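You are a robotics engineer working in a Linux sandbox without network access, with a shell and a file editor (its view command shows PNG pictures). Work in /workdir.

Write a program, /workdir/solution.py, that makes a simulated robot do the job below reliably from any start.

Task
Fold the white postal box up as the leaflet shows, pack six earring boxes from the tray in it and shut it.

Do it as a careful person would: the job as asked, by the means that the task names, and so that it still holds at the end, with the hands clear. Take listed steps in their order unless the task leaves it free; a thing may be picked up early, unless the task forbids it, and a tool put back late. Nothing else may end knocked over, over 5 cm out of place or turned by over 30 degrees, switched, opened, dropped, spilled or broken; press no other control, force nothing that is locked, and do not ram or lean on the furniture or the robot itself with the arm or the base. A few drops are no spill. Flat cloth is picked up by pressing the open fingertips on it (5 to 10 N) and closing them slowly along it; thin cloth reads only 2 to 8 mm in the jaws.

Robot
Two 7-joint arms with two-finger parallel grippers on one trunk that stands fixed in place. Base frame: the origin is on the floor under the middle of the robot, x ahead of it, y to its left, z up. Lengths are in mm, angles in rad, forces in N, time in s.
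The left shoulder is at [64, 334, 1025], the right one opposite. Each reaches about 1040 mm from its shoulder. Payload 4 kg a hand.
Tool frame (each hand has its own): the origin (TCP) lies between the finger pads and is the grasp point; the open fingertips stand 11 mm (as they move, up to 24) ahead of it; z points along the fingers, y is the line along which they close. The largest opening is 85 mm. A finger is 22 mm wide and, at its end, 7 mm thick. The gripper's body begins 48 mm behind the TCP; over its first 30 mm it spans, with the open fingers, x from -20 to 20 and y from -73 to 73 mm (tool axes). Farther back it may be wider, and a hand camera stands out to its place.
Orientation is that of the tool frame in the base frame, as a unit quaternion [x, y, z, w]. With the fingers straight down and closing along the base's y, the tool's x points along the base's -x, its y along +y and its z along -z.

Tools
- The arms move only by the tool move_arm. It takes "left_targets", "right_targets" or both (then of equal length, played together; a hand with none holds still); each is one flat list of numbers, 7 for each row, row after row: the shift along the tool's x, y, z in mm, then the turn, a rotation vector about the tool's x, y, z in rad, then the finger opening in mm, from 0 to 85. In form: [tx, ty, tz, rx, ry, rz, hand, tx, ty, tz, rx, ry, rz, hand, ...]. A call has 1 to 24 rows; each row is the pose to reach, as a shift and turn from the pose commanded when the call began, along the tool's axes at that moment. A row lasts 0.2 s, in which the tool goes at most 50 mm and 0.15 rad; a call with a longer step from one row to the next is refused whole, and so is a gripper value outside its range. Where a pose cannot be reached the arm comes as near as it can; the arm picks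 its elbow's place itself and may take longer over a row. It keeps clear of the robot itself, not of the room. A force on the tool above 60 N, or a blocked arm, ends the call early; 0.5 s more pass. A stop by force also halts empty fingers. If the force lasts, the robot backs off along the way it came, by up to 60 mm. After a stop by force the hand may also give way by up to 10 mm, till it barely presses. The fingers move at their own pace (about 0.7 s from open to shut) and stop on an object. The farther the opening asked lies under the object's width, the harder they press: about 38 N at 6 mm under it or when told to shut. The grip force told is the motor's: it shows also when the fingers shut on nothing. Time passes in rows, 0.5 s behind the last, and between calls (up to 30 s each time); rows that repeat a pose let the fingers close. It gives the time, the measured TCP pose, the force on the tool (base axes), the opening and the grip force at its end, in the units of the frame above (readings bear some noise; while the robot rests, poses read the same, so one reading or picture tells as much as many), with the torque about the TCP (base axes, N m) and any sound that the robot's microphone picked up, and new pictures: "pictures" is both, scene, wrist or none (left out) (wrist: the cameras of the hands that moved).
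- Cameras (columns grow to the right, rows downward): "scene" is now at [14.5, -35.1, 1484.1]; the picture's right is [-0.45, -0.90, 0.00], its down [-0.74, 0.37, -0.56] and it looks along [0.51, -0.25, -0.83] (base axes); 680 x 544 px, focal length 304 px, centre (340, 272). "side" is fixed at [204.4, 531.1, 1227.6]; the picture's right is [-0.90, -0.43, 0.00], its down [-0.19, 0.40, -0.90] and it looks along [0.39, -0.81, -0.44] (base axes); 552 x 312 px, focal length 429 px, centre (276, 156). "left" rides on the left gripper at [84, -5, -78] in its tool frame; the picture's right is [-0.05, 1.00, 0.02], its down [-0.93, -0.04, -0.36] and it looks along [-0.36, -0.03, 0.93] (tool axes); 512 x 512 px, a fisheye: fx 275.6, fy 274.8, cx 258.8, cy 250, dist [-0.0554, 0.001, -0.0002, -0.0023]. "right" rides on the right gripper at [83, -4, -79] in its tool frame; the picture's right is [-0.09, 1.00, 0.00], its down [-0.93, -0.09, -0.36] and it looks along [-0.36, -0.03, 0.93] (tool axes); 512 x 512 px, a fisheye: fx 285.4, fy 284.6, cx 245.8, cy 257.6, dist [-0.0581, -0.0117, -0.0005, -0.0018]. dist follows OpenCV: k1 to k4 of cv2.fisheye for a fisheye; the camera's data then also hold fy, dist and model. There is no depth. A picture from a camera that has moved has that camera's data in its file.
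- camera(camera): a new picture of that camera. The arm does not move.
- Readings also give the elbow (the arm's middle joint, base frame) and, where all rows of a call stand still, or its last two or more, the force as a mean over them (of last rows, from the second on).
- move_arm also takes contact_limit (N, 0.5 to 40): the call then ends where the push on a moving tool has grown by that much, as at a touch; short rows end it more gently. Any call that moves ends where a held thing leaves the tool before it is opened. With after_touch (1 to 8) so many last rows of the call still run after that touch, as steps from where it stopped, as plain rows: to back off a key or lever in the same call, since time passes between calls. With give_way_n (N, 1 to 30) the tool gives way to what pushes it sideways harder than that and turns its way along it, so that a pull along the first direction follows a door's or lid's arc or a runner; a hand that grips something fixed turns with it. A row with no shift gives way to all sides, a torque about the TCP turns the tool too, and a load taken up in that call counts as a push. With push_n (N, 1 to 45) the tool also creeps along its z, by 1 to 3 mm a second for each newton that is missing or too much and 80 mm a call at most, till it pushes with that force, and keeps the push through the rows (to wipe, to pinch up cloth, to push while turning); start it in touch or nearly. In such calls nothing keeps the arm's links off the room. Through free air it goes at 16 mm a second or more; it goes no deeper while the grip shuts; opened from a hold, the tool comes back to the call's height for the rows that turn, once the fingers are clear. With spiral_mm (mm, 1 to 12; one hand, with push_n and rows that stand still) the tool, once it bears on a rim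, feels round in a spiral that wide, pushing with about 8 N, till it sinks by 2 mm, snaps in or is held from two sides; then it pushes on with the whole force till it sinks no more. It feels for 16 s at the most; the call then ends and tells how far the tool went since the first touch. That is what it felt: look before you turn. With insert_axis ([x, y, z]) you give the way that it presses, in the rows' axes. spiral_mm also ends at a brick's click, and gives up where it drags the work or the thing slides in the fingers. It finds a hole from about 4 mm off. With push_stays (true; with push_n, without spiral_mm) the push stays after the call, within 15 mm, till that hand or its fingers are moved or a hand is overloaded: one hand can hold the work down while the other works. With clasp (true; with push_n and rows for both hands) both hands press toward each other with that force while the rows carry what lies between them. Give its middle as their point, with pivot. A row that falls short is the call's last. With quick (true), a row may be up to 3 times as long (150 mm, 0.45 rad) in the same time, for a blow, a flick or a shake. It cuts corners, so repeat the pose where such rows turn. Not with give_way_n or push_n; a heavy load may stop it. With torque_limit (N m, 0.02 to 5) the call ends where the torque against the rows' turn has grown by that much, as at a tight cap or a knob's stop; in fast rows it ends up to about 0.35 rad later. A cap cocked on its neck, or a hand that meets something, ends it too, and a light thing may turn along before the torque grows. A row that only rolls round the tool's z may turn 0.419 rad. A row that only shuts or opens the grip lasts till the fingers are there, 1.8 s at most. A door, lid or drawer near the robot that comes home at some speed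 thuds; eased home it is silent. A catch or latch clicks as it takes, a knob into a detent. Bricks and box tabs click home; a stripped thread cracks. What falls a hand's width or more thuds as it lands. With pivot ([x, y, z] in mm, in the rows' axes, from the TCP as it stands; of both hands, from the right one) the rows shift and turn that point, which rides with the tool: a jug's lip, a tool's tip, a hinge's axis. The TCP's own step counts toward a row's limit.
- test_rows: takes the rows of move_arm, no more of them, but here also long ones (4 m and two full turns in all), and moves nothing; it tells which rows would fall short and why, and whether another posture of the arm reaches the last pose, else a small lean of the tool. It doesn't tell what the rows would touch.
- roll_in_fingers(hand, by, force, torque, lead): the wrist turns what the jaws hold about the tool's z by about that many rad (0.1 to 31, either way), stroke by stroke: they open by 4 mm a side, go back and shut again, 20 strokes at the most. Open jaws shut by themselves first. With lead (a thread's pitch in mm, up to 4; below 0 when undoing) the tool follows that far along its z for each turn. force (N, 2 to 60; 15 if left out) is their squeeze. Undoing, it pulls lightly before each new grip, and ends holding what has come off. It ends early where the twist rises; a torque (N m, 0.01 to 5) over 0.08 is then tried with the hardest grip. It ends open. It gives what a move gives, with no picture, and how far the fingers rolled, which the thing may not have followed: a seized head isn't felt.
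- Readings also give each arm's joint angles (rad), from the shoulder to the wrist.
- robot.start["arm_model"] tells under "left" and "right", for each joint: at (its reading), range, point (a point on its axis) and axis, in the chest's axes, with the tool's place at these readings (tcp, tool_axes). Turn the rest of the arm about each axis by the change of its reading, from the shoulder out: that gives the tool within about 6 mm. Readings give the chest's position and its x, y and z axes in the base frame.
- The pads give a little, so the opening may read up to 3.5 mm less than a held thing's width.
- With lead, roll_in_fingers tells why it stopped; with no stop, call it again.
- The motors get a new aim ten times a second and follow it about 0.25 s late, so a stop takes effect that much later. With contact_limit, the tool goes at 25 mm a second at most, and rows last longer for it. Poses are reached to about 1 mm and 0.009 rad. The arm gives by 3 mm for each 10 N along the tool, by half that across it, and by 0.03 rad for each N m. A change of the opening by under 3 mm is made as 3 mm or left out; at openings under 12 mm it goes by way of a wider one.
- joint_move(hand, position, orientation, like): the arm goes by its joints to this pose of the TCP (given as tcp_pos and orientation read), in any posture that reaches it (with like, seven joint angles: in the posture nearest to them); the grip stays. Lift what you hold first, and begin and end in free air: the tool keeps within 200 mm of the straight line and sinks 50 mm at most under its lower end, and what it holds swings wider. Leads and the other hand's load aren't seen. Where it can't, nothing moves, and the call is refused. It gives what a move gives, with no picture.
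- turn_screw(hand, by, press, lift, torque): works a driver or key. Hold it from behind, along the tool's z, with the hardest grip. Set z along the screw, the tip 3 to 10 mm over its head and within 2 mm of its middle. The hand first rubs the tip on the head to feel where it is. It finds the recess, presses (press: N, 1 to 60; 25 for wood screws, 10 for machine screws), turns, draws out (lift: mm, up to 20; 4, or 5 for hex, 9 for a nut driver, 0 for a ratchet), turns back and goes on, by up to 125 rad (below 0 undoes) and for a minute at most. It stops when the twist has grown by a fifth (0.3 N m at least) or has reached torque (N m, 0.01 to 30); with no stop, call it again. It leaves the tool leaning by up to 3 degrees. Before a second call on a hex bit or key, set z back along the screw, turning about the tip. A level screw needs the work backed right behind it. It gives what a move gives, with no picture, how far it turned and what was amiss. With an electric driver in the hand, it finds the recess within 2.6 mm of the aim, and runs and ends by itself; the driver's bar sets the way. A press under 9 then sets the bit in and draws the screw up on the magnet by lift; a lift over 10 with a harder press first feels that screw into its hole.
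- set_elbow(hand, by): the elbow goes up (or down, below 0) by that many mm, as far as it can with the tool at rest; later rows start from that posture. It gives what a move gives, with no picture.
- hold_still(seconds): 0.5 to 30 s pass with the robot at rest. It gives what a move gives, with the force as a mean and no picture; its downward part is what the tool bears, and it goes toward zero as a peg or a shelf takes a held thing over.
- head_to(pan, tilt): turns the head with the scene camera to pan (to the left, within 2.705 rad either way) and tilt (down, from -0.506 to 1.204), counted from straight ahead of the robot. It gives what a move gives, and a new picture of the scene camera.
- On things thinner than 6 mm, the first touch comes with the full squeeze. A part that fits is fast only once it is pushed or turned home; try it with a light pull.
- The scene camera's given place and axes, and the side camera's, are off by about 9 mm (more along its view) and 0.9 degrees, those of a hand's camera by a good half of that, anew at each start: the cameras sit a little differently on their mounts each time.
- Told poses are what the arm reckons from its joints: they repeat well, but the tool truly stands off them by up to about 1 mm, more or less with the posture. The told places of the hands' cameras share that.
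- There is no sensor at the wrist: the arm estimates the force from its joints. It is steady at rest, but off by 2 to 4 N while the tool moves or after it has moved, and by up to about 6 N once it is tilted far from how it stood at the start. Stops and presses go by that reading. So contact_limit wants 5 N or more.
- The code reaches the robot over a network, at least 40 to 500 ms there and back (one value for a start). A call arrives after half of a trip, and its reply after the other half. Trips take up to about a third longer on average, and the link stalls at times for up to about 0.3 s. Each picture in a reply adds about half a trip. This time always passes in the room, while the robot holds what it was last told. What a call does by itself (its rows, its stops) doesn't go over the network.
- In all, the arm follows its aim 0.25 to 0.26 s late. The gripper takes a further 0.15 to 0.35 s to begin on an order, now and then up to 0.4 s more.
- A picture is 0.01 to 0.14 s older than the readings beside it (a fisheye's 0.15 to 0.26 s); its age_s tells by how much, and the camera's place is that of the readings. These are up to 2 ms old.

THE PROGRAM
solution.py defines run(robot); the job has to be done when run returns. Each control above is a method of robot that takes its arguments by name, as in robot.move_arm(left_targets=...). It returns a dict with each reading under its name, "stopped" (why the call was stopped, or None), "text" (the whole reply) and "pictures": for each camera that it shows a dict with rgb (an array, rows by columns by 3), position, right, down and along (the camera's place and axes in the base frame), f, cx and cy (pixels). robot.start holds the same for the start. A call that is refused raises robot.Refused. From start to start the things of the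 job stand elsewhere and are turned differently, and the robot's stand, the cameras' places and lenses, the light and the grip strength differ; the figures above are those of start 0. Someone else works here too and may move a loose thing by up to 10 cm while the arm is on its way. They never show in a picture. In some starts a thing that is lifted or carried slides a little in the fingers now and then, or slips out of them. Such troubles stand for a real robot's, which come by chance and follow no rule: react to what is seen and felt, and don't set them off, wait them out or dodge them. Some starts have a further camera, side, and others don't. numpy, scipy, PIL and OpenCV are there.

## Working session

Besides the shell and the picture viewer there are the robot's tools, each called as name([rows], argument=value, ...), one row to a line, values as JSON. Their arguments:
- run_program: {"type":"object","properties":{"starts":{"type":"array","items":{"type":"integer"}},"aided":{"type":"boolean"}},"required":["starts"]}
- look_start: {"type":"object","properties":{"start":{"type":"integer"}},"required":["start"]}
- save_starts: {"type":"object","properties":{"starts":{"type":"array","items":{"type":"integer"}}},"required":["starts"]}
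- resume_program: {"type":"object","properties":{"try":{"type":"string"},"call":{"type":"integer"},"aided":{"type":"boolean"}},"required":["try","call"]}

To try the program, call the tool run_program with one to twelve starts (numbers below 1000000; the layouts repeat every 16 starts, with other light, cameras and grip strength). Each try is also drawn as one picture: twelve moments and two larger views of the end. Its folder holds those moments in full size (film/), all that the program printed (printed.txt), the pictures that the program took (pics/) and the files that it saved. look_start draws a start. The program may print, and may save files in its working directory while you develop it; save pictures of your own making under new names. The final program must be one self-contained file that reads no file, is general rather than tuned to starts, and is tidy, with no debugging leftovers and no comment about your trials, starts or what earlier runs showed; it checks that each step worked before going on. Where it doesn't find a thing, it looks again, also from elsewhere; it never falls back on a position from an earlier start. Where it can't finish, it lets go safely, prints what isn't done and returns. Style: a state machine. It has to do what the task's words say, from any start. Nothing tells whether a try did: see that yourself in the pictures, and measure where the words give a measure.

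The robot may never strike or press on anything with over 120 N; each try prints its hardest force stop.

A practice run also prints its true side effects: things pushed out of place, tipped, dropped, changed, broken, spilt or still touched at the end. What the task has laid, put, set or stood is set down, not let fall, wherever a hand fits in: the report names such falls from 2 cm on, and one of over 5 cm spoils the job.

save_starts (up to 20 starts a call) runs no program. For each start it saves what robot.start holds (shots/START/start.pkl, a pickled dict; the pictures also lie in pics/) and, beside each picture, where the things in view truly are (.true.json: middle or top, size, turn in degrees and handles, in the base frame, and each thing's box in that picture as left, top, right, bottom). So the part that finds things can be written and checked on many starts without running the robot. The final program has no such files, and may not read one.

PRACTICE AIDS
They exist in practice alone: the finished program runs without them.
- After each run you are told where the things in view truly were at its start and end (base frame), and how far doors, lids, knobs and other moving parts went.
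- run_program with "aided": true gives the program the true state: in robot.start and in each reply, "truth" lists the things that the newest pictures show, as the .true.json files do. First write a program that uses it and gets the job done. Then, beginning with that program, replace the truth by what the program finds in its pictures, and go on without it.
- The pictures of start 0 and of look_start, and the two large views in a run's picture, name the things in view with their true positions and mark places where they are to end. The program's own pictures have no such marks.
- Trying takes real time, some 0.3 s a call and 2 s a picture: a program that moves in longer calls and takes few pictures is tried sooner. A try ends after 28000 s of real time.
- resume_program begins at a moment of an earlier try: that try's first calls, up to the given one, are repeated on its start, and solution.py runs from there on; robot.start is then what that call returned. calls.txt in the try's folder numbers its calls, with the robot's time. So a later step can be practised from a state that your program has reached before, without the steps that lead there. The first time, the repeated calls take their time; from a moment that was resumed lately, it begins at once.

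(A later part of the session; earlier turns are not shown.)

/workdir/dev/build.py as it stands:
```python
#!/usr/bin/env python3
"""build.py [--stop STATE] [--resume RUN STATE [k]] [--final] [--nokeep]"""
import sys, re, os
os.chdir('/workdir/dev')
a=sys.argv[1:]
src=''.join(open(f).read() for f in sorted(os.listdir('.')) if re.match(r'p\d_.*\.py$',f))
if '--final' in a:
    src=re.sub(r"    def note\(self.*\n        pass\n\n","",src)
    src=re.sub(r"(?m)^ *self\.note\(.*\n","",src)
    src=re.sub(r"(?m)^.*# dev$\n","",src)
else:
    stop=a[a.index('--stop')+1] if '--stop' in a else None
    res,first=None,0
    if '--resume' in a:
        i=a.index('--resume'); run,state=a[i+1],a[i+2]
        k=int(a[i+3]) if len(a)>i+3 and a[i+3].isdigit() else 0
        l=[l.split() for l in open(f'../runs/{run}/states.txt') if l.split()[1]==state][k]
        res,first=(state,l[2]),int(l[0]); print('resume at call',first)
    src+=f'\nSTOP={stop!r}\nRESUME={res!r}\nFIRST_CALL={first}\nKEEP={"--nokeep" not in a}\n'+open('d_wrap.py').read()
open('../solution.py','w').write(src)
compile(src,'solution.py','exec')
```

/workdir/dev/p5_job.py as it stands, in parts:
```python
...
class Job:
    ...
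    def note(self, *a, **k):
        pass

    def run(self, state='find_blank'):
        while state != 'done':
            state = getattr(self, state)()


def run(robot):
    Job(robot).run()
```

View /workdir/start0/pics/000_scene.png

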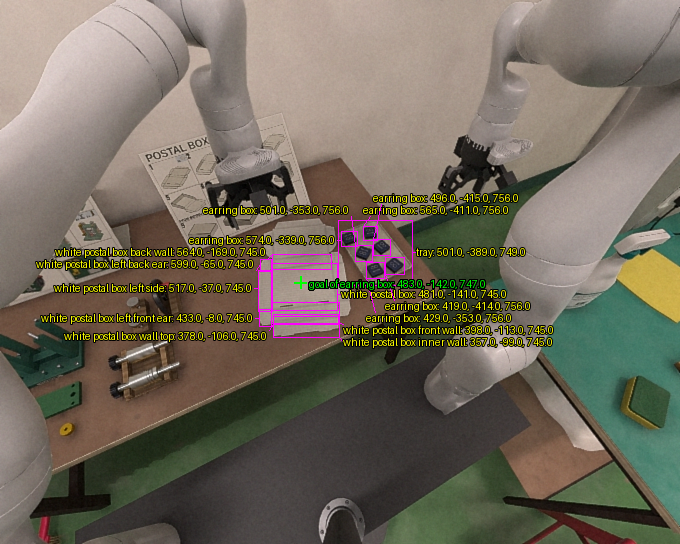

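```bash
cd /workdir/dev && python3 - <<'E'
s=open('p5_job.py').read()
s=s.replace("""        while state != 'done':
            state = getattr(self, state)()
""","""        while state != 'done':
            self.note('STATE', name=state)
            state = getattr(self, state)()
        self.note('STATE', name=state)
""")
open('p5_job.py','w').write(s)
E
./build.py
```

```text
(no output)
```

run_program(starts=[0,1,2,3,4,5,6,7], aided=true)

```text
start 0: the program ran to its end; ended at 64 s after 27 calls; force stops 0; side effects: none; picture: runs/041_start0/film.png
truly, at the start (base frame, mm): white postal box middle [481.0, -141.0, 745.0], turned -109.0 degrees; earring box middle [419.0, -414.0, 756.0], turned 16.0 degrees; white postal box inside top [483.0, -142.0, 747.0], turned -109.0 degrees; earring box middle [565.0, -411.0, 756.0], turned -109.0 degrees; earring box middle [429.0, -353.0, 756.0], turned -92.0 degrees; earring box middle [496.0, -415.0, 756.0], turned -169.0 degrees; earring box middle [501.0, -353.0, 756.0], turned 38.0 degrees; earring box middle [574.0, -339.0, 756.0], turned 87.0 degrees; tray middle [501.0, -389.0, 749.0], turned -90.0 degrees; white postal box front wall middle [398.0, -113.0, 745.0], turned to -0.0 degrees (shut 90.0, open 0.0); white postal box left front ear middle [433.0, -8.0, 745.0], turned to 0.0 degrees (shut 90.0, open 0.0); white postal box left side middle [517.0, -37.0, 745.0], turned to 0.0 degrees (shut 90.0, open 0.0); white postal box wall top middle [378.0, -106.0, 745.0], turned to -0.0 degrees (shut 90.0, open 0.0); white postal box inner wall middle [357.0, -99.0, 745.0], turned to 0.0 degrees (shut 90.0, open 0.0); white postal box back wall middle [564.0, -169.0, 745.0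], turned to -0.0 degrees (shut 90.0, open 0.0); white postal box left back ear middle [599.0, -65.0, 745.0], turned to 0.0 degrees (shut 90.0, open 0.0)
truly, at the end (base frame, mm): white postal box middle [481.0, -141.0, 745.0], turned -109.0 degrees; earring box middle [419.0, -414.0, 756.0], turned 16.0 degrees; white postal box inside top [483.0, -142.0, 747.0], turned -109.0 degrees; earring box middle [565.0, -411.0, 756.0], turned -109.0 degrees; earring box middle [429.0, -353.0, 756.0], turned -92.0 degrees; earring box middle [496.0, -415.0, 756.0], turned -169.0 degrees; earring box middle [501.0, -353.0, 756.0], turned 38.0 degrees; earring box middle [574.0, -339.0, 756.0], turned 87.0 degrees; grooved roller middle [392.0, 289.0, 771.0], turned -90.0 degrees; plain roller middle [462.0, 297.0, 771.0], turned -90.0 degrees; pressure screw middle [541.0, 291.0, 772.0], turned -90.0 degrees; bridge nut middle [360.0, 471.0, 751.0], turned -90.0 degrees; tray middle [501.0, -389.0, 749.0], turned -90.0 degrees; bridge plate middle [437.0, 502.0, 750.0], turned -90.0 degrees; white postal box right side middle [446.0, -245.0, 745.0], turned to 0.0 degrees (shut 90.0, open 0.0); bridge nut middle [361.0, 535.0, 751.0], turned -90.0 degrees
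truly, parts that move: white postal box front wall turns from 90 (shut) to 0 (open) degrees: -0 at the start, -0 to -0 on the way, -0 at the end; white postal box left front ear turns from 90 (shut) to 0 (open) degrees: 0 at the start, 0 to 0 on the way, 0 at the end; white postal box left side turns from 90 (shut) to 0 (open) degrees: 0 at the start, 0 to 0 on the way, 0 at the end; white postal box wall top turns from 90 (shut) to 0 (open) degrees: -0 at the start, -0 to -0 on the way, -0 at the end; white postal box inner wall turns from 90 (shut) to 0 (open) degrees: 0 at the start, 0 to 0 on the way, 0 at the end; white postal box back wall turns from 90 (shut) to 0 (open) degrees: -0 at the start, -0 to -0 on the way, 0 at the end; white postal box left back ear turns from 90 (shut) to 0 (open) degrees: 0 at the start, 0 to 0 on the way, 0 at the end; white postal box right side turns from 90 (shut) to 0 (open) degrees: 0 at the start, 0 to 0 on the way, 0 at the end

start 1: the program ran to its end; ended at 70 s after 27 calls; force stops 0; side effects: none; picture: runs/041_start1/film.png
truly, at the start (base frame, mm): white postal box middle [412.0, -138.0, 739.0], turned -90.0 degrees; earring box middle [409.0, -324.0, 749.0], turned -1.0 degrees; white postal box inside top [414.0, -138.0, 740.0], turned -90.0 degrees; earring box middle [477.0, -338.0, 749.0], turned 33.0 degrees; earring box middle [410.0, -404.0, 749.0], turned 84.0 degrees; earring box middle [473.0, -401.0, 749.0], turned -71.0 degrees; earring box middle [570.0, -402.0, 749.0], turned -66.0 degrees; earring box middle [556.0, -318.0, 749.0], turned 87.0 degrees; white postal box left side middle [412.0, -28.0, 739.0], turned to 0.0 degrees (shut 90.0, open 0.0); white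 postal box left front ear middle [323.0, -29.0, 739.0], turned to 0.0 degrees (shut 90.0, open 0.0); white postal box left back ear middle [499.0, -28.0, 739.0], turned to 0.0 degrees (shut 90.0, open 0.0); white postal box front wall middle [325.0, -139.0, 739.0], turned to -0.0 degrees (shut 90.0, open 0.0); white postal box wall top middle [303.0, -139.0, 739.0], turned to -0.0 degrees (shut 90.0, open 0.0); white postal box inner wall middle [281.0, -139.0, 739.0], turned to 0.0 degrees (shut 90.0, open 0.0); white postal box back wall middle [500.0, -138.0, 739.0], turned to -0.0 degrees (shut 90.0, open 0.0); white postal box left lid wing middle [585.0, -37.0, 739.0], turned to 0.0 degrees (shut 90.0, open 0.0)
truly, at the end (base frame, mm): white postal box middle [413.0, -138.0, 739.0], turned -90.0 degrees; earring box middle [409.0, -324.0, 749.0], turned -1.0 degrees; white postal box inside top [414.0, -138.0, 740.0], turned -90.0 degrees; earring box middle [477.0, -338.0, 749.0], turned 33.0 degrees; earring box middle [410.0, -404.0, 749.0], turned 84.0 degrees; earring box middle [473.0, -401.0, 749.0], turned -71.0 degrees; earring box middle [570.0, -402.0, 749.0], turned -66.0 degrees; earring box middle [556.0, -318.0, 749.0], turned 87.0 degrees; grooved roller middle [392.0, 329.0, 765.0], turned -96.0 degrees; plain roller middle [462.0, 330.0, 765.0], turned -96.0 degrees; pressure screw middle [540.0, 316.0, 766.0], turned -96.0 degrees; tray middle [489.0, -365.0, 743.0], turned -87.0 degrees; bridge nut middle [379.0, 513.0, 744.0], turned -96.0 degrees; hand wheel middle [568.0, 224.0, 795.0], turned 84.0 degrees; white postal box right side middle [413.0, -248.0, 739.0], turned to 0.0 degrees (shut 90.0, open 0.0); pressure screw middle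 [602.0, 309.0, 766.0], turned -96.0 degrees
truly, parts that move: white postal box left side turns from 90 (shut) to 0 (open) degrees: 0 at the start, 0 to 0 on the way, 0 at the end; white postal box left front ear turns from 90 (shut) to 0 (open) degrees: 0 at the start, 0 to 0 on the way, 0 at the end; white postal box left back ear turns from 90 (shut) to 0 (open) degrees: 0 at the start, 0 to 0 on the way, 0 at the end; white postal box front wall turns from 90 (shut) to 0 (open) degrees: -0 at the start, -0 to -0 on the way, -0 at the end; white postal box wall top turns from 90 (shut) to 0 (open) degrees: -0 at the start, -0 to -0 on the way, -0 at the end; white postal box inner wall turns from 90 (shut) to 0 (open) degrees: 0 at the start, 0 to 0 on the way, 0 at the end; white postal box back wall turns from 90 (shut) to 0 (open) degrees: -0 at the start, -0 to -0 on the way, 0 at the end; white postal box left lid wing turns from 90 (shut) to 0 (open) degrees: 0 at the start, 0 to 0 on the way, 0 at the end

start 2: the program ran to its end; ended at 71 s after 27 calls; force stops 0; side effects: none; picture: runs/041_start2/film.png
truly, at the start (base frame, mm): white postal box middle [430.0, -87.0, 735.0], turned -81.0 degrees; earring box middle [473.0, -246.0, 745.0], turned 84.0 degrees; white postal box inside top [432.0, -87.0, 736.0], turned -81.0 degrees; earring box middle [468.0, -315.0, 745.0], turned 70.0 degrees; earring box middle [388.0, -338.0, 745.0], turned -76.0 degrees; earring box middle [535.0, -316.0, 745.0], turned -29.0 degrees; earring box middle [538.0, -250.0, 745.0], turned -132.0 degrees; earring box middle [403.0, -260.0, 745.0], turned 129.0 degrees; white postal box left side middle [413.0, 22.0, 735.0], turned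 to 0.0 degrees (shut 90.0, open 0.0); white postal box left front ear middle [326.0, 7.0, 735.0], turned to -0.0 degrees (shut 90.0, open 0.0); white postal box front wall middle [344.0, -101.0, 735.0], turned to 0.0 degrees (shut 90.0, open 0.0); white postal box wall top middle [322.0, -105.0, 735.0], turned to -0.0 degrees (shut 90.0, open 0.0); white postal box left back ear middle [499.0, 35.0, 734.0], turned to 0.0 degrees (shut 90.0, open 0.0); white postal box inner wall middle [301.0, -108.0, 735.0], turned to -0.0 degrees (shut 90.0, open 0.0); white postal box back wall middle [517.0, -73.0, 734.0], turned to -0.0 degrees (shut 90.0, open 0.0); tray middle [469.0, -292.0, 738.0], turned -85.0 degrees
truly, at the end (base frame, mm): white postal box middle [431.0, -87.0, 735.0], turned -81.0 degrees; earring box middle [473.0, -246.0, 745.0], turned 84.0 degrees; white postal box inside top [432.0, -87.0, 736.0], turned -81.0 degrees; earring box middle [468.0, -315.0, 745.0], turned 70.0 degrees; earring box middle [388.0, -338.0, 745.0], turned -76.0 degrees; earring box middle [535.0, -316.0, 745.0], turned -29.0 degrees; earring box middle [538.0, -250.0, 745.0], turned -132.0 degrees; earring box middle [403.0, -260.0, 745.0], turned 129.0 degrees; pressure screw middle [468.0, 384.0, 762.0], turned -87.0 degrees; hand wheel middle [510.0, 298.0, 790.0], turned 93.0 degrees; plain roller middle [389.0, 385.0, 761.0], turned -87.0 degrees; pressure screw middle [530.0, 388.0, 762.0], turned -87.0 degrees; grooved roller middle [319.0, 372.0, 761.0], turned -87.0 degrees; tray middle [469.0, -292.0, 738.0], turned -85.0 degrees; white postal box right front ear middle [361.0, -210.0, 735.0], turned to -0.0 degrees (shut 90.0, open 0.0); white postal box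 right side middle [448.0, -196.0, 735.0], turned to 0.0 degrees (shut 90.0, open 0.0)
truly, parts that move: white postal box left side turns from 90 (shut) to 0 (open) degrees: 0 at the start, 0 to 0 on the way, 0 at the end; white postal box left front ear turns from 90 (shut) to 0 (open) degrees: -0 at the start, -0 to -0 on the way, -0 at the end; white postal box front wall turns from 90 (shut) to 0 (open) degrees: 0 at the start, 0 to 0 on the way, 0 at the end; white postal box wall top turns from 90 (shut) to 0 (open) degrees: -0 at the start, -0 to -0 on the way, -0 at the end; white postal box left back ear turns from 90 (shut) to 0 (open) degrees: 0 at the start, 0 to 0 on the way, 0 at the end; white postal box inner wall turns from 90 (shut) to 0 (open) degrees: -0 at the start, -0 to -0 on the way, -0 at the end; white postal box back wall turns from 90 (shut) to 0 (open) degrees: -0 at the start, -0 to -0 on the way, 0 at the end; white postal box right front ear turns from 90 (shut) to 0 (open) degrees: -0 at the start, -0 to -0 on the way, -0 at the end

start 3: the program ran to its end; ended at 69 s after 27 calls; force stops 0; side effects: none; picture: runs/041_start3/film.png
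truly, at the start (base frame, mm): white postal box middle [513.0, 7.0, 738.0], turned 55.0 degrees; earring box middle [536.0, -227.0, 748.0], turned 33.0 degrees; white postal box inside top [512.0, 8.0, 739.0], turned 55.0 degrees; earring box middle [558.0, -303.0, 748.0], turned 161.0 degrees; earring box middle [475.0, -244.0, 748.0], turned 151.0 degrees; earring box middle [416.0, -245.0, 748.0], turned -91.0 degrees; earring box middle [418.0, -309.0, 748.0], turned 170.0 degrees; earring box middle [478.0, -329.0, 748.0], turned 105.0 degrees; white postal box left back ear middle [379.0, -34.0, 738.0], turned to 0.0 degrees (shut 90.0, open 0.0); white postal box left lid wing middle [314.0, 23.0, 738.0], turned to 0.0 degrees (shut 90.0, open 0.0); white postal box back wall middle [441.0, 57.0, 738.0], turned to -0.0 degrees (shut 90.0, open 0.0); white postal box left side middle [451.0, -84.0, 738.0], turned to 0.0 degrees (shut 90.0, open 0.0); white postal box lid middle [373.0, 104.0, 738.0], turned to -0.0 degrees (shut 90.0, open 0.0); white postal box lid flap middle [309.0, 148.0, 738.0], turned to 0.0 degrees (shut 90.0, open 0.0); white postal box left front ear middle [523.0, -134.0, 738.0], turned to 0.0 degrees (shut 90.0, open 0.0); white postal box right back ear middle [504.0, 147.0, 738.0], turned to 0.0 degrees (shut 90.0, open 0.0)
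truly, at the end (base frame, mm): white postal box middle [513.0, 7.0, 738.0], turned 55.0 degrees; earring box middle [536.0, -227.0, 748.0], turned 33.0 degrees; white postal box inside top [512.0, 8.0, 739.0], turned 55.0 degrees; earring box middle [558.0, -303.0, 748.0], turned 161.0 degrees; earring box middle [475.0, -244.0, 748.0], turned 151.0 degrees; earring box middle [416.0, -245.0, 748.0], turned -91.0 degrees; earring box middle [418.0, -309.0, 748.0], turned 170.0 degrees; earring box middle [478.0, -329.0, 748.0], turned 105.0 degrees; plain roller middle [430.0, 422.0, 764.0], turned -85.0 degrees; pressure screw middle [510.0, 424.0, 765.0], turned -85.0 degrees; grooved roller middle [361.0, 407.0, 764.0], turned -85.0 degrees; hand wheel middle [555.0, 339.0, 794.0], turned 95.0 degrees; pressure screw middle [571.0, 430.0, 765.0], turned -85.0 degrees; tray middle [481.0, -280.0, 742.0], turned -80.0 degrees; white postal box right lid wing middle [429.0, 188.0, 738.0], turned to 0.0 degrees (shut 90.0, open 0.0); bridge nut middle [313.0, 586.0, 743.0], turned -85.0 degrees
truly, parts that move: white postal box left back ear turns from 90 (shut) to 0 (open) degrees: 0 at the start, 0 to 0 on the way, 0 at the end; white postal box left lid wing turns from 90 (shut) to 0 (open) degrees: 0 at the start, 0 to 0 on the way, 0 at the end; white postal box back wall turns from 90 (shut) to 0 (open) degrees: -0 at the start, -0 to -0 on the way, 0 at the end; white postal box left side turns from 90 (shut) to 0 (open) degrees: 0 at the start, 0 to 0 on the way, 0 at the end; white postal box lid turns from 90 (shut) to 0 (open) degrees: -0 at the start, -0 to -0 on the way, -0 at the end; white postal box lid flap turns from 90 (shut) to 0 (open) degrees: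 0 at the start, 0 to 0 on the way, 0 at the end; white postal box left front ear turns from 90 (shut) to 0 (open) degrees: 0 at the start, 0 to 0 on the way, -0 at the end; white postal box right back ear turns from 90 (shut) to 0 (open) degrees: 0 at the start, 0 to 0 on the way, 0 at the end

start 4: the program ran to its end; ended at 72 s after 27 calls; force stops 0; side effects: none; picture: runs/041_start4/film.png
truly, at the start (base frame, mm): white postal box middle [459.0, -122.0, 732.0], turned 128.0 degrees; earring box middle [534.0, -319.0, 742.0], turned -163.0 degrees; white postal box inside top [458.0, -123.0, 733.0], turned 128.0 degrees; earring box middle [407.0, -383.0, 742.0], turned -134.0 degrees; earring box middle [482.0, -428.0, 742.0], turned 63.0 degrees; earring box middle [543.0, -392.0, 742.0], turned 170.0 degrees; earring box middle [420.0, -447.0, 742.0], turned 91.0 degrees; earring box middle [472.0, -351.0, 742.0], turned -38.0 degrees; white postal box right side middle [391.0, -36.0, 732.0], turned to 0.0 degrees (shut 90.0, open 0.0); white postal box right back ear middle [323.0, -90.0, 732.0], turned to 0.0 degrees (shut 90.0, open 0.0); white postal box right front ear middle [460.0, 19.0, 732.0], turned to 0.0 degrees (shut 90.0, open 0.0); tray middle [476.0, -389.0, 736.0], turned -71.0 degrees; white postal box back wall middle [391.0, -177.0, 732.0], turned to -0.0 degrees (shut 90.0, open 0.0); white postal box front wall middle [528.0, -68.0, 732.0], turned to -0.0 degrees (shut 90.0, open 0.0); white postal box right lid wing middle [262.0, -151.0, 732.0], turned to 0.0 degrees (shut 90.0, open 0.0); white postal box wall top middle [545.0, -54.0, 732.0], turned to -0.0 degrees (shut 90.0, open 0.0)
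truly, at the end (base frame, mm): white postal box middle [459.0, -122.0, 732.0], turned 128.0 degrees; earring box middle [534.0, -319.0, 742.0], turned -163.0 degrees; white postal box inside top [458.0, -123.0, 733.0], turned 128.0 degrees; earring box middle [407.0, -383.0, 742.0], turned -134.0 degrees; earring box middle [482.0, -428.0, 742.0], turned 63.0 degrees; earring box middle [543.0, -392.0, 742.0], turned 170.0 degrees; earring box middle [420.0, -447.0, 742.0], turned 91.0 degrees; earring box middle [472.0, -351.0, 742.0], turned -38.0 degrees; grooved roller middle [381.0, 281.0, 758.0], turned -92.0 degrees; plain roller middle [451.0, 287.0, 758.0], turned -92.0 degrees; pressure screw middle [530.0, 280.0, 759.0], turned -92.0 degrees; tray middle [476.0, -389.0, 736.0], turned -71.0 degrees; white postal box left lid wing middle [387.0, -308.0, 732.0], turned to 0.0 degrees (shut 90.0, open 0.0); bridge nut middle [353.0, 464.0, 737.0], turned -92.0 degrees; bridge plate middle [430.0, 493.0, 736.0], turned -92.0 degrees; white postal box left back ear middle [460.0, -262.0, 732.0], turned to 0.0 degrees (shut 90.0, open 0.0)
truly, parts that move: white postal box right side turns from 90 (shut) to 0 (open) degrees: 0 at the start, 0 to 0 on the way, 0 at the end; white postal box right back ear turns from 90 (shut) to 0 (open) degrees: 0 at the start, 0 to 0 on the way, 0 at the end; white postal box right front ear turns from 90 (shut) to 0 (open) degrees: 0 at the start, 0 to 0 on the way, -0 at the end; white postal box back wall turns from 90 (shut) to 0 (open) degrees: -0 at the start, -0 to -0 on the way, 0 at the end; white postal box front wall turns from 90 (shut) to 0 (open) degrees: -0 at the start, -0 to -0 on the way, -0 at the end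; white postal box right lid wing turns from 90 (shut) to 0 (open) degrees: 0 at the start, 0 to 0 on the way, 0 at the end; white postal box wall top turns from 90 (shut) to 0 (open) degrees: -0 at the start, -0 to -0 on the way, -0 at the end; white postal box left lid wing turns from 90 (shut) to 0 (open) degrees: 0 at the start, 0 to 0 on the way, 0 at the end

start 5: the program ran to its end; ended at 66 s after 27 calls; force stops 0; side effects: none; picture: runs/041_start5/film.png
truly, at the start (base frame, mm): white postal box middle [524.0, -84.0, 734.0], turned -100.0 degrees; earring box middle [656.0, -356.0, 745.0], turned -78.0 degrees; white postal box inside top [526.0, -85.0, 736.0], turned -100.0 degrees; earring box middle [650.0, -285.0, 745.0], turned 166.0 degrees; earring box middle [580.0, -302.0, 745.0], turned -144.0 degrees; earring box middle [507.0, -340.0, 745.0], turned -140.0 degrees; earring box middle [583.0, -395.0, 745.0], turned 169.0 degrees; earring box middle [525.0, -401.0, 745.0], turned -113.0 degrees; white postal box inner wall middle [395.0, -62.0, 734.0], turned to 0.0 degrees (shut 90.0, open 0.0); white postal box wall top middle [416.0, -66.0, 734.0], turned to -0.0 degrees (shut 90.0, open 0.0); white postal box front wall middle [437.0, -70.0, 734.0], turned to -0.0 degrees (shut 90.0, open 0.0); white postal box left front ear middle [455.0, 39.0, 734.0], turned to 0.0 degrees (shut 90.0, open 0.0); white postal box right front ear middle [418.0, -178.0, 734.0], turned to 0.0 degrees (shut 90.0, open 0.0); white postal box left side middle [542.0, 24.0, 734.0], turned to 0.0 degrees (shut 90.0, open 0.0); white postal box right side middle [505.0, -193.0, 734.0], turned to 0.0 degrees (shut 90.0, open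 0.0); tray middle [585.0, -347.0, 738.0], turned 105.0 degrees
truly, at the end (base frame, mm): white postal box middle [524.0, -84.0, 734.0], turned -100.0 degrees; earring box middle [656.0, -356.0, 745.0], turned -78.0 degrees; white postal box inside top [526.0, -85.0, 736.0], turned -100.0 degrees; earring box middle [650.0, -285.0, 745.0], turned 166.0 degrees; earring box middle [580.0, -302.0, 745.0], turned -144.0 degrees; earring box middle [507.0, -340.0, 745.0], turned -140.0 degrees; earring box middle [583.0, -395.0, 745.0], turned 169.0 degrees; earring box middle [525.0, -401.0, 745.0], turned -113.0 degrees; grooved roller middle [427.0, 331.0, 761.0], turned -92.0 degrees; plain roller middle [498.0, 337.0, 761.0], turned -92.0 degrees; pressure screw middle [577.0, 329.0, 761.0], turned -92.0 degrees; bridge nut middle [402.0, 514.0, 740.0], turned -92.0 degrees; hand wheel middle [611.0, 239.0, 790.0], turned 88.0 degrees; bridge plate middle [479.0, 543.0, 739.0], turned -92.0 degrees; tray middle [585.0, -347.0, 738.0], turned 105.0 degrees; pressure screw middle [638.0, 326.0, 761.0], turned -92.0 degrees
truly, parts that move: white postal box inner wall turns from 90 (shut) to 0 (open) degrees: 0 at the start, 0 to 0 on the way, 0 at the end; white postal box wall top turns from 90 (shut) to 0 (open) degrees: -0 at the start, -0 to -0 on the way, -0 at the end; white postal box front wall turns from 90 (shut) to 0 (open) degrees: -0 at the start, -0 to -0 on the way, 0 at the end; white postal box left front ear turns from 90 (shut) to 0 (open) degrees: 0 at the start, 0 to 0 on the way, 0 at the end; white postal box right front ear turns from 90 (shut) to 0 (open) degrees: 0 at the start, 0 to 0 on the way, -0 at the end; white postal box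 left side turns from 90 (shut) to 0 (open) degrees: 0 at the start, 0 to 0 on the way, 0 at the end; white postal box right side turns from 90 (shut) to 0 (open) degrees: 0 at the start, 0 to 0 on the way, 0 at the end; white postal box left back ear turns from 90 (shut) to 0 (open) degrees: 0 at the start, 0 to 0 on the way, 0 at the end

start 6: the program ran to its end; ended at 65 s after 27 calls; force stops 0; side effects: none; picture: runs/041_start6/film.png
truly, at the start (base frame, mm): white postal box middle [444.0, -15.0, 736.0], turned -102.0 degrees; earring box middle [650.0, -321.0, 747.0], turned -96.0 degrees; white postal box inside top [446.0, -16.0, 738.0], turned -102.0 degrees; earring box middle [577.0, -262.0, 747.0], turned -82.0 degrees; earring box middle [653.0, -251.0, 747.0], turned -142.0 degrees; earring box middle [497.0, -304.0, 747.0], turned 122.0 degrees; earring box middle [526.0, -367.0, 747.0], turned -119.0 degrees; earring box middle [594.0, -353.0, 747.0], turned 123.0 degrees; white postal box front wall middle [358.0, 3.0, 736.0], turned to -0.0 degrees (shut 90.0, open 0.0); white postal box wall top middle [337.0, 7.0, 736.0], turned to -0.0 degrees (shut 90.0, open 0.0); white postal box inner wall middle [316.0, 12.0, 736.0], turned to 0.0 degrees (shut 90.0, open 0.0); white postal box left front ear middle [380.0, 110.0, 736.0], turned to 0.0 degrees (shut 90.0, open 0.0); white postal box left side middle [467.0, 92.0, 736.0], turned to 0.0 degrees (shut 90.0, open 0.0); white postal box right front ear middle [335.0, -105.0, 736.0], turned to 0.0 degrees (shut 90.0, open 0.0); white postal box right side middle [422.0, -123.0, 736.0], turned to 0.0 degrees (shut 90.0, open 0.0); white postal box back wall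 middle [530.0, -33.0, 736.0], turned to -0.0 degrees (shut 90.0, open 0.0)
truly, at the end (base frame, mm): white postal box middle [444.0, -15.0, 736.0], turned -102.0 degrees; earring box middle [650.0, -321.0, 747.0], turned -96.0 degrees; white postal box inside top [446.0, -16.0, 738.0], turned -102.0 degrees; earring box middle [577.0, -262.0, 747.0], turned -82.0 degrees; earring box middle [653.0, -251.0, 747.0], turned -142.0 degrees; earring box middle [497.0, -304.0, 747.0], turned 122.0 degrees; earring box middle [526.0, -367.0, 747.0], turned -119.0 degrees; earring box middle [594.0, -353.0, 747.0], turned 123.0 degrees; pressure screw middle [480.0, 325.0, 763.0], turned -84.0 degrees; plain roller middle [401.0, 322.0, 763.0], turned -84.0 degrees; pressure screw middle [541.0, 331.0, 763.0], turned -84.0 degrees; grooved roller middle [332.0, 306.0, 763.0], turned -84.0 degrees; hand wheel middle [526.0, 241.0, 792.0], turned 96.0 degrees; bridge plate middle [353.0, 523.0, 741.0], turned -84.0 degrees; bridge nut middle [281.0, 484.0, 742.0], turned -84.0 degrees; tray middle [583.0, -308.0, 740.0], turned -76.0 degrees
truly, parts that move: white postal box front wall turns from 90 (shut) to 0 (open) degrees: -0 at the start, -0 to -0 on the way, -0 at the end; white postal box wall top turns from 90 (shut) to 0 (open) degrees: -0 at the start, -0 to -0 on the way, -0 at the end; white postal box inner wall turns from 90 (shut) to 0 (open) degrees: 0 at the start, 0 to 0 on the way, -0 at the end; white postal box left front ear turns from 90 (shut) to 0 (open) degrees: 0 at the start, 0 to 0 on the way, -0 at the end; white postal box left side turns from 90 (shut) to 0 (open) degrees: 0 at the start, 0 to 0 on the way, 0 at the end; white postal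 box right front ear turns from 90 (shut) to 0 (open) degrees: 0 at the start, 0 to 0 on the way, -0 at the end; white postal box right side turns from 90 (shut) to 0 (open) degrees: 0 at the start, 0 to 0 on the way, 0 at the end; white postal box back wall turns from 90 (shut) to 0 (open) degrees: -0 at the start, -0 to -0 on the way, 0 at the end

start 7: the program ran to its end; ended at 66 s after 27 calls; force stops 0; side effects: none; picture: runs/041_start7/film.png
truly, at the start (base frame, mm): white postal box middle [608.0, -100.0, 734.0], turned 5.0 degrees; earring box middle [533.0, -395.0, 744.0], turned 91.0 degrees; white postal box inside top [607.0, -99.0, 735.0], turned 5.0 degrees; earring box middle [530.0, -317.0, 744.0], turned -156.0 degrees; earring box middle [598.0, -316.0, 744.0], turned -173.0 degrees; earring box middle [590.0, -392.0, 744.0], turned 79.0 degrees; earring box middle [684.0, -392.0, 744.0], turned 172.0 degrees; earring box middle [656.0, -300.0, 744.0], turned 166.0 degrees; white postal box left back ear middle [491.0, -23.0, 734.0], turned to 0.0 degrees (shut 90.0, open 0.0); white postal box left side middle [498.0, -110.0, 734.0], turned to 0.0 degrees (shut 90.0, open 0.0); white postal box left lid wing middle [492.0, 63.0, 734.0], turned to 0.0 degrees (shut 90.0, open 0.0); white postal box left front ear middle [506.0, -198.0, 734.0], turned to 0.0 degrees (shut 90.0, open 0.0); white postal box back wall middle [600.0, -13.0, 734.0], turned to -0.0 degrees (shut 90.0, open 0.0); white postal box lid middle [593.0, 69.0, 734.0], turned to -0.0 degrees (shut 90.0, open 0.0); tray middle [604.0, -344.0, 738.0], turned 90.0 degrees; spray bottle trigger middle [210.0, -706.0, 978.0], turned to -0.0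 degrees (shut 0.0, open 20.0)
truly, at the end (base frame, mm): white postal box middle [608.0, -100.0, 734.0], turned 5.0 degrees; earring box middle [533.0, -395.0, 744.0], turned 91.0 degrees; white postal box inside top [607.0, -99.0, 735.0], turned 5.0 degrees; earring box middle [530.0, -317.0, 744.0], turned -156.0 degrees; earring box middle [598.0, -316.0, 744.0], turned -173.0 degrees; earring box middle [590.0, -392.0, 744.0], turned 79.0 degrees; earring box middle [684.0, -392.0, 744.0], turned 172.0 degrees; earring box middle [656.0, -300.0, 744.0], turned 166.0 degrees; grooved roller middle [532.0, 355.0, 760.0], turned -89.0 degrees; plain roller middle [602.0, 364.0, 760.0], turned -89.0 degrees; bridge nut middle [497.0, 536.0, 739.0], turned -89.0 degrees; tray middle [604.0, -344.0, 738.0], turned 90.0 degrees; white postal box left front ear middle [506.0, -198.0, 734.0], turned to -0.0 degrees (shut 90.0, open 0.0); pressure screw middle [681.0, 360.0, 761.0], turned -89.0 degrees; bridge nut middle [496.0, 600.0, 739.0], turned -89.0 degrees; bridge plate middle [573.0, 569.0, 738.0], turned -89.0 degrees
truly, parts that move: white postal box left back ear turns from 90 (shut) to 0 (open) degrees: 0 at the start, 0 to 0 on the way, 0 at the end; white postal box left side turns from 90 (shut) to 0 (open) degrees: 0 at the start, 0 to 0 on the way, 0 at the end; white postal box left lid wing turns from 90 (shut) to 0 (open) degrees: 0 at the start, 0 to 0 on the way, 0 at the end; white postal box left front ear turns from 90 (shut) to 0 (open) degrees: 0 at the start, 0 to 0 on the way, -0 at the end; white postal box back wall turns from 90 (shut) to 0 (open) degrees: -0 at the start, -0 to -0 on the way, 0 at the end; white postal box lid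 turns from 90 (shut) to 0 (open) degrees: -0 at the start, -0 to -0 on the way, -0 at the end; spray bottle trigger turns from 0 (shut) to 20 (open) degrees: -0 at the start, -0 to -0 on the way, -0 at the end; white postal box lid flap turns from 90 (shut) to 0 (open) degrees: 0 at the start, 0 to 0 on the way, -0 at the end
```

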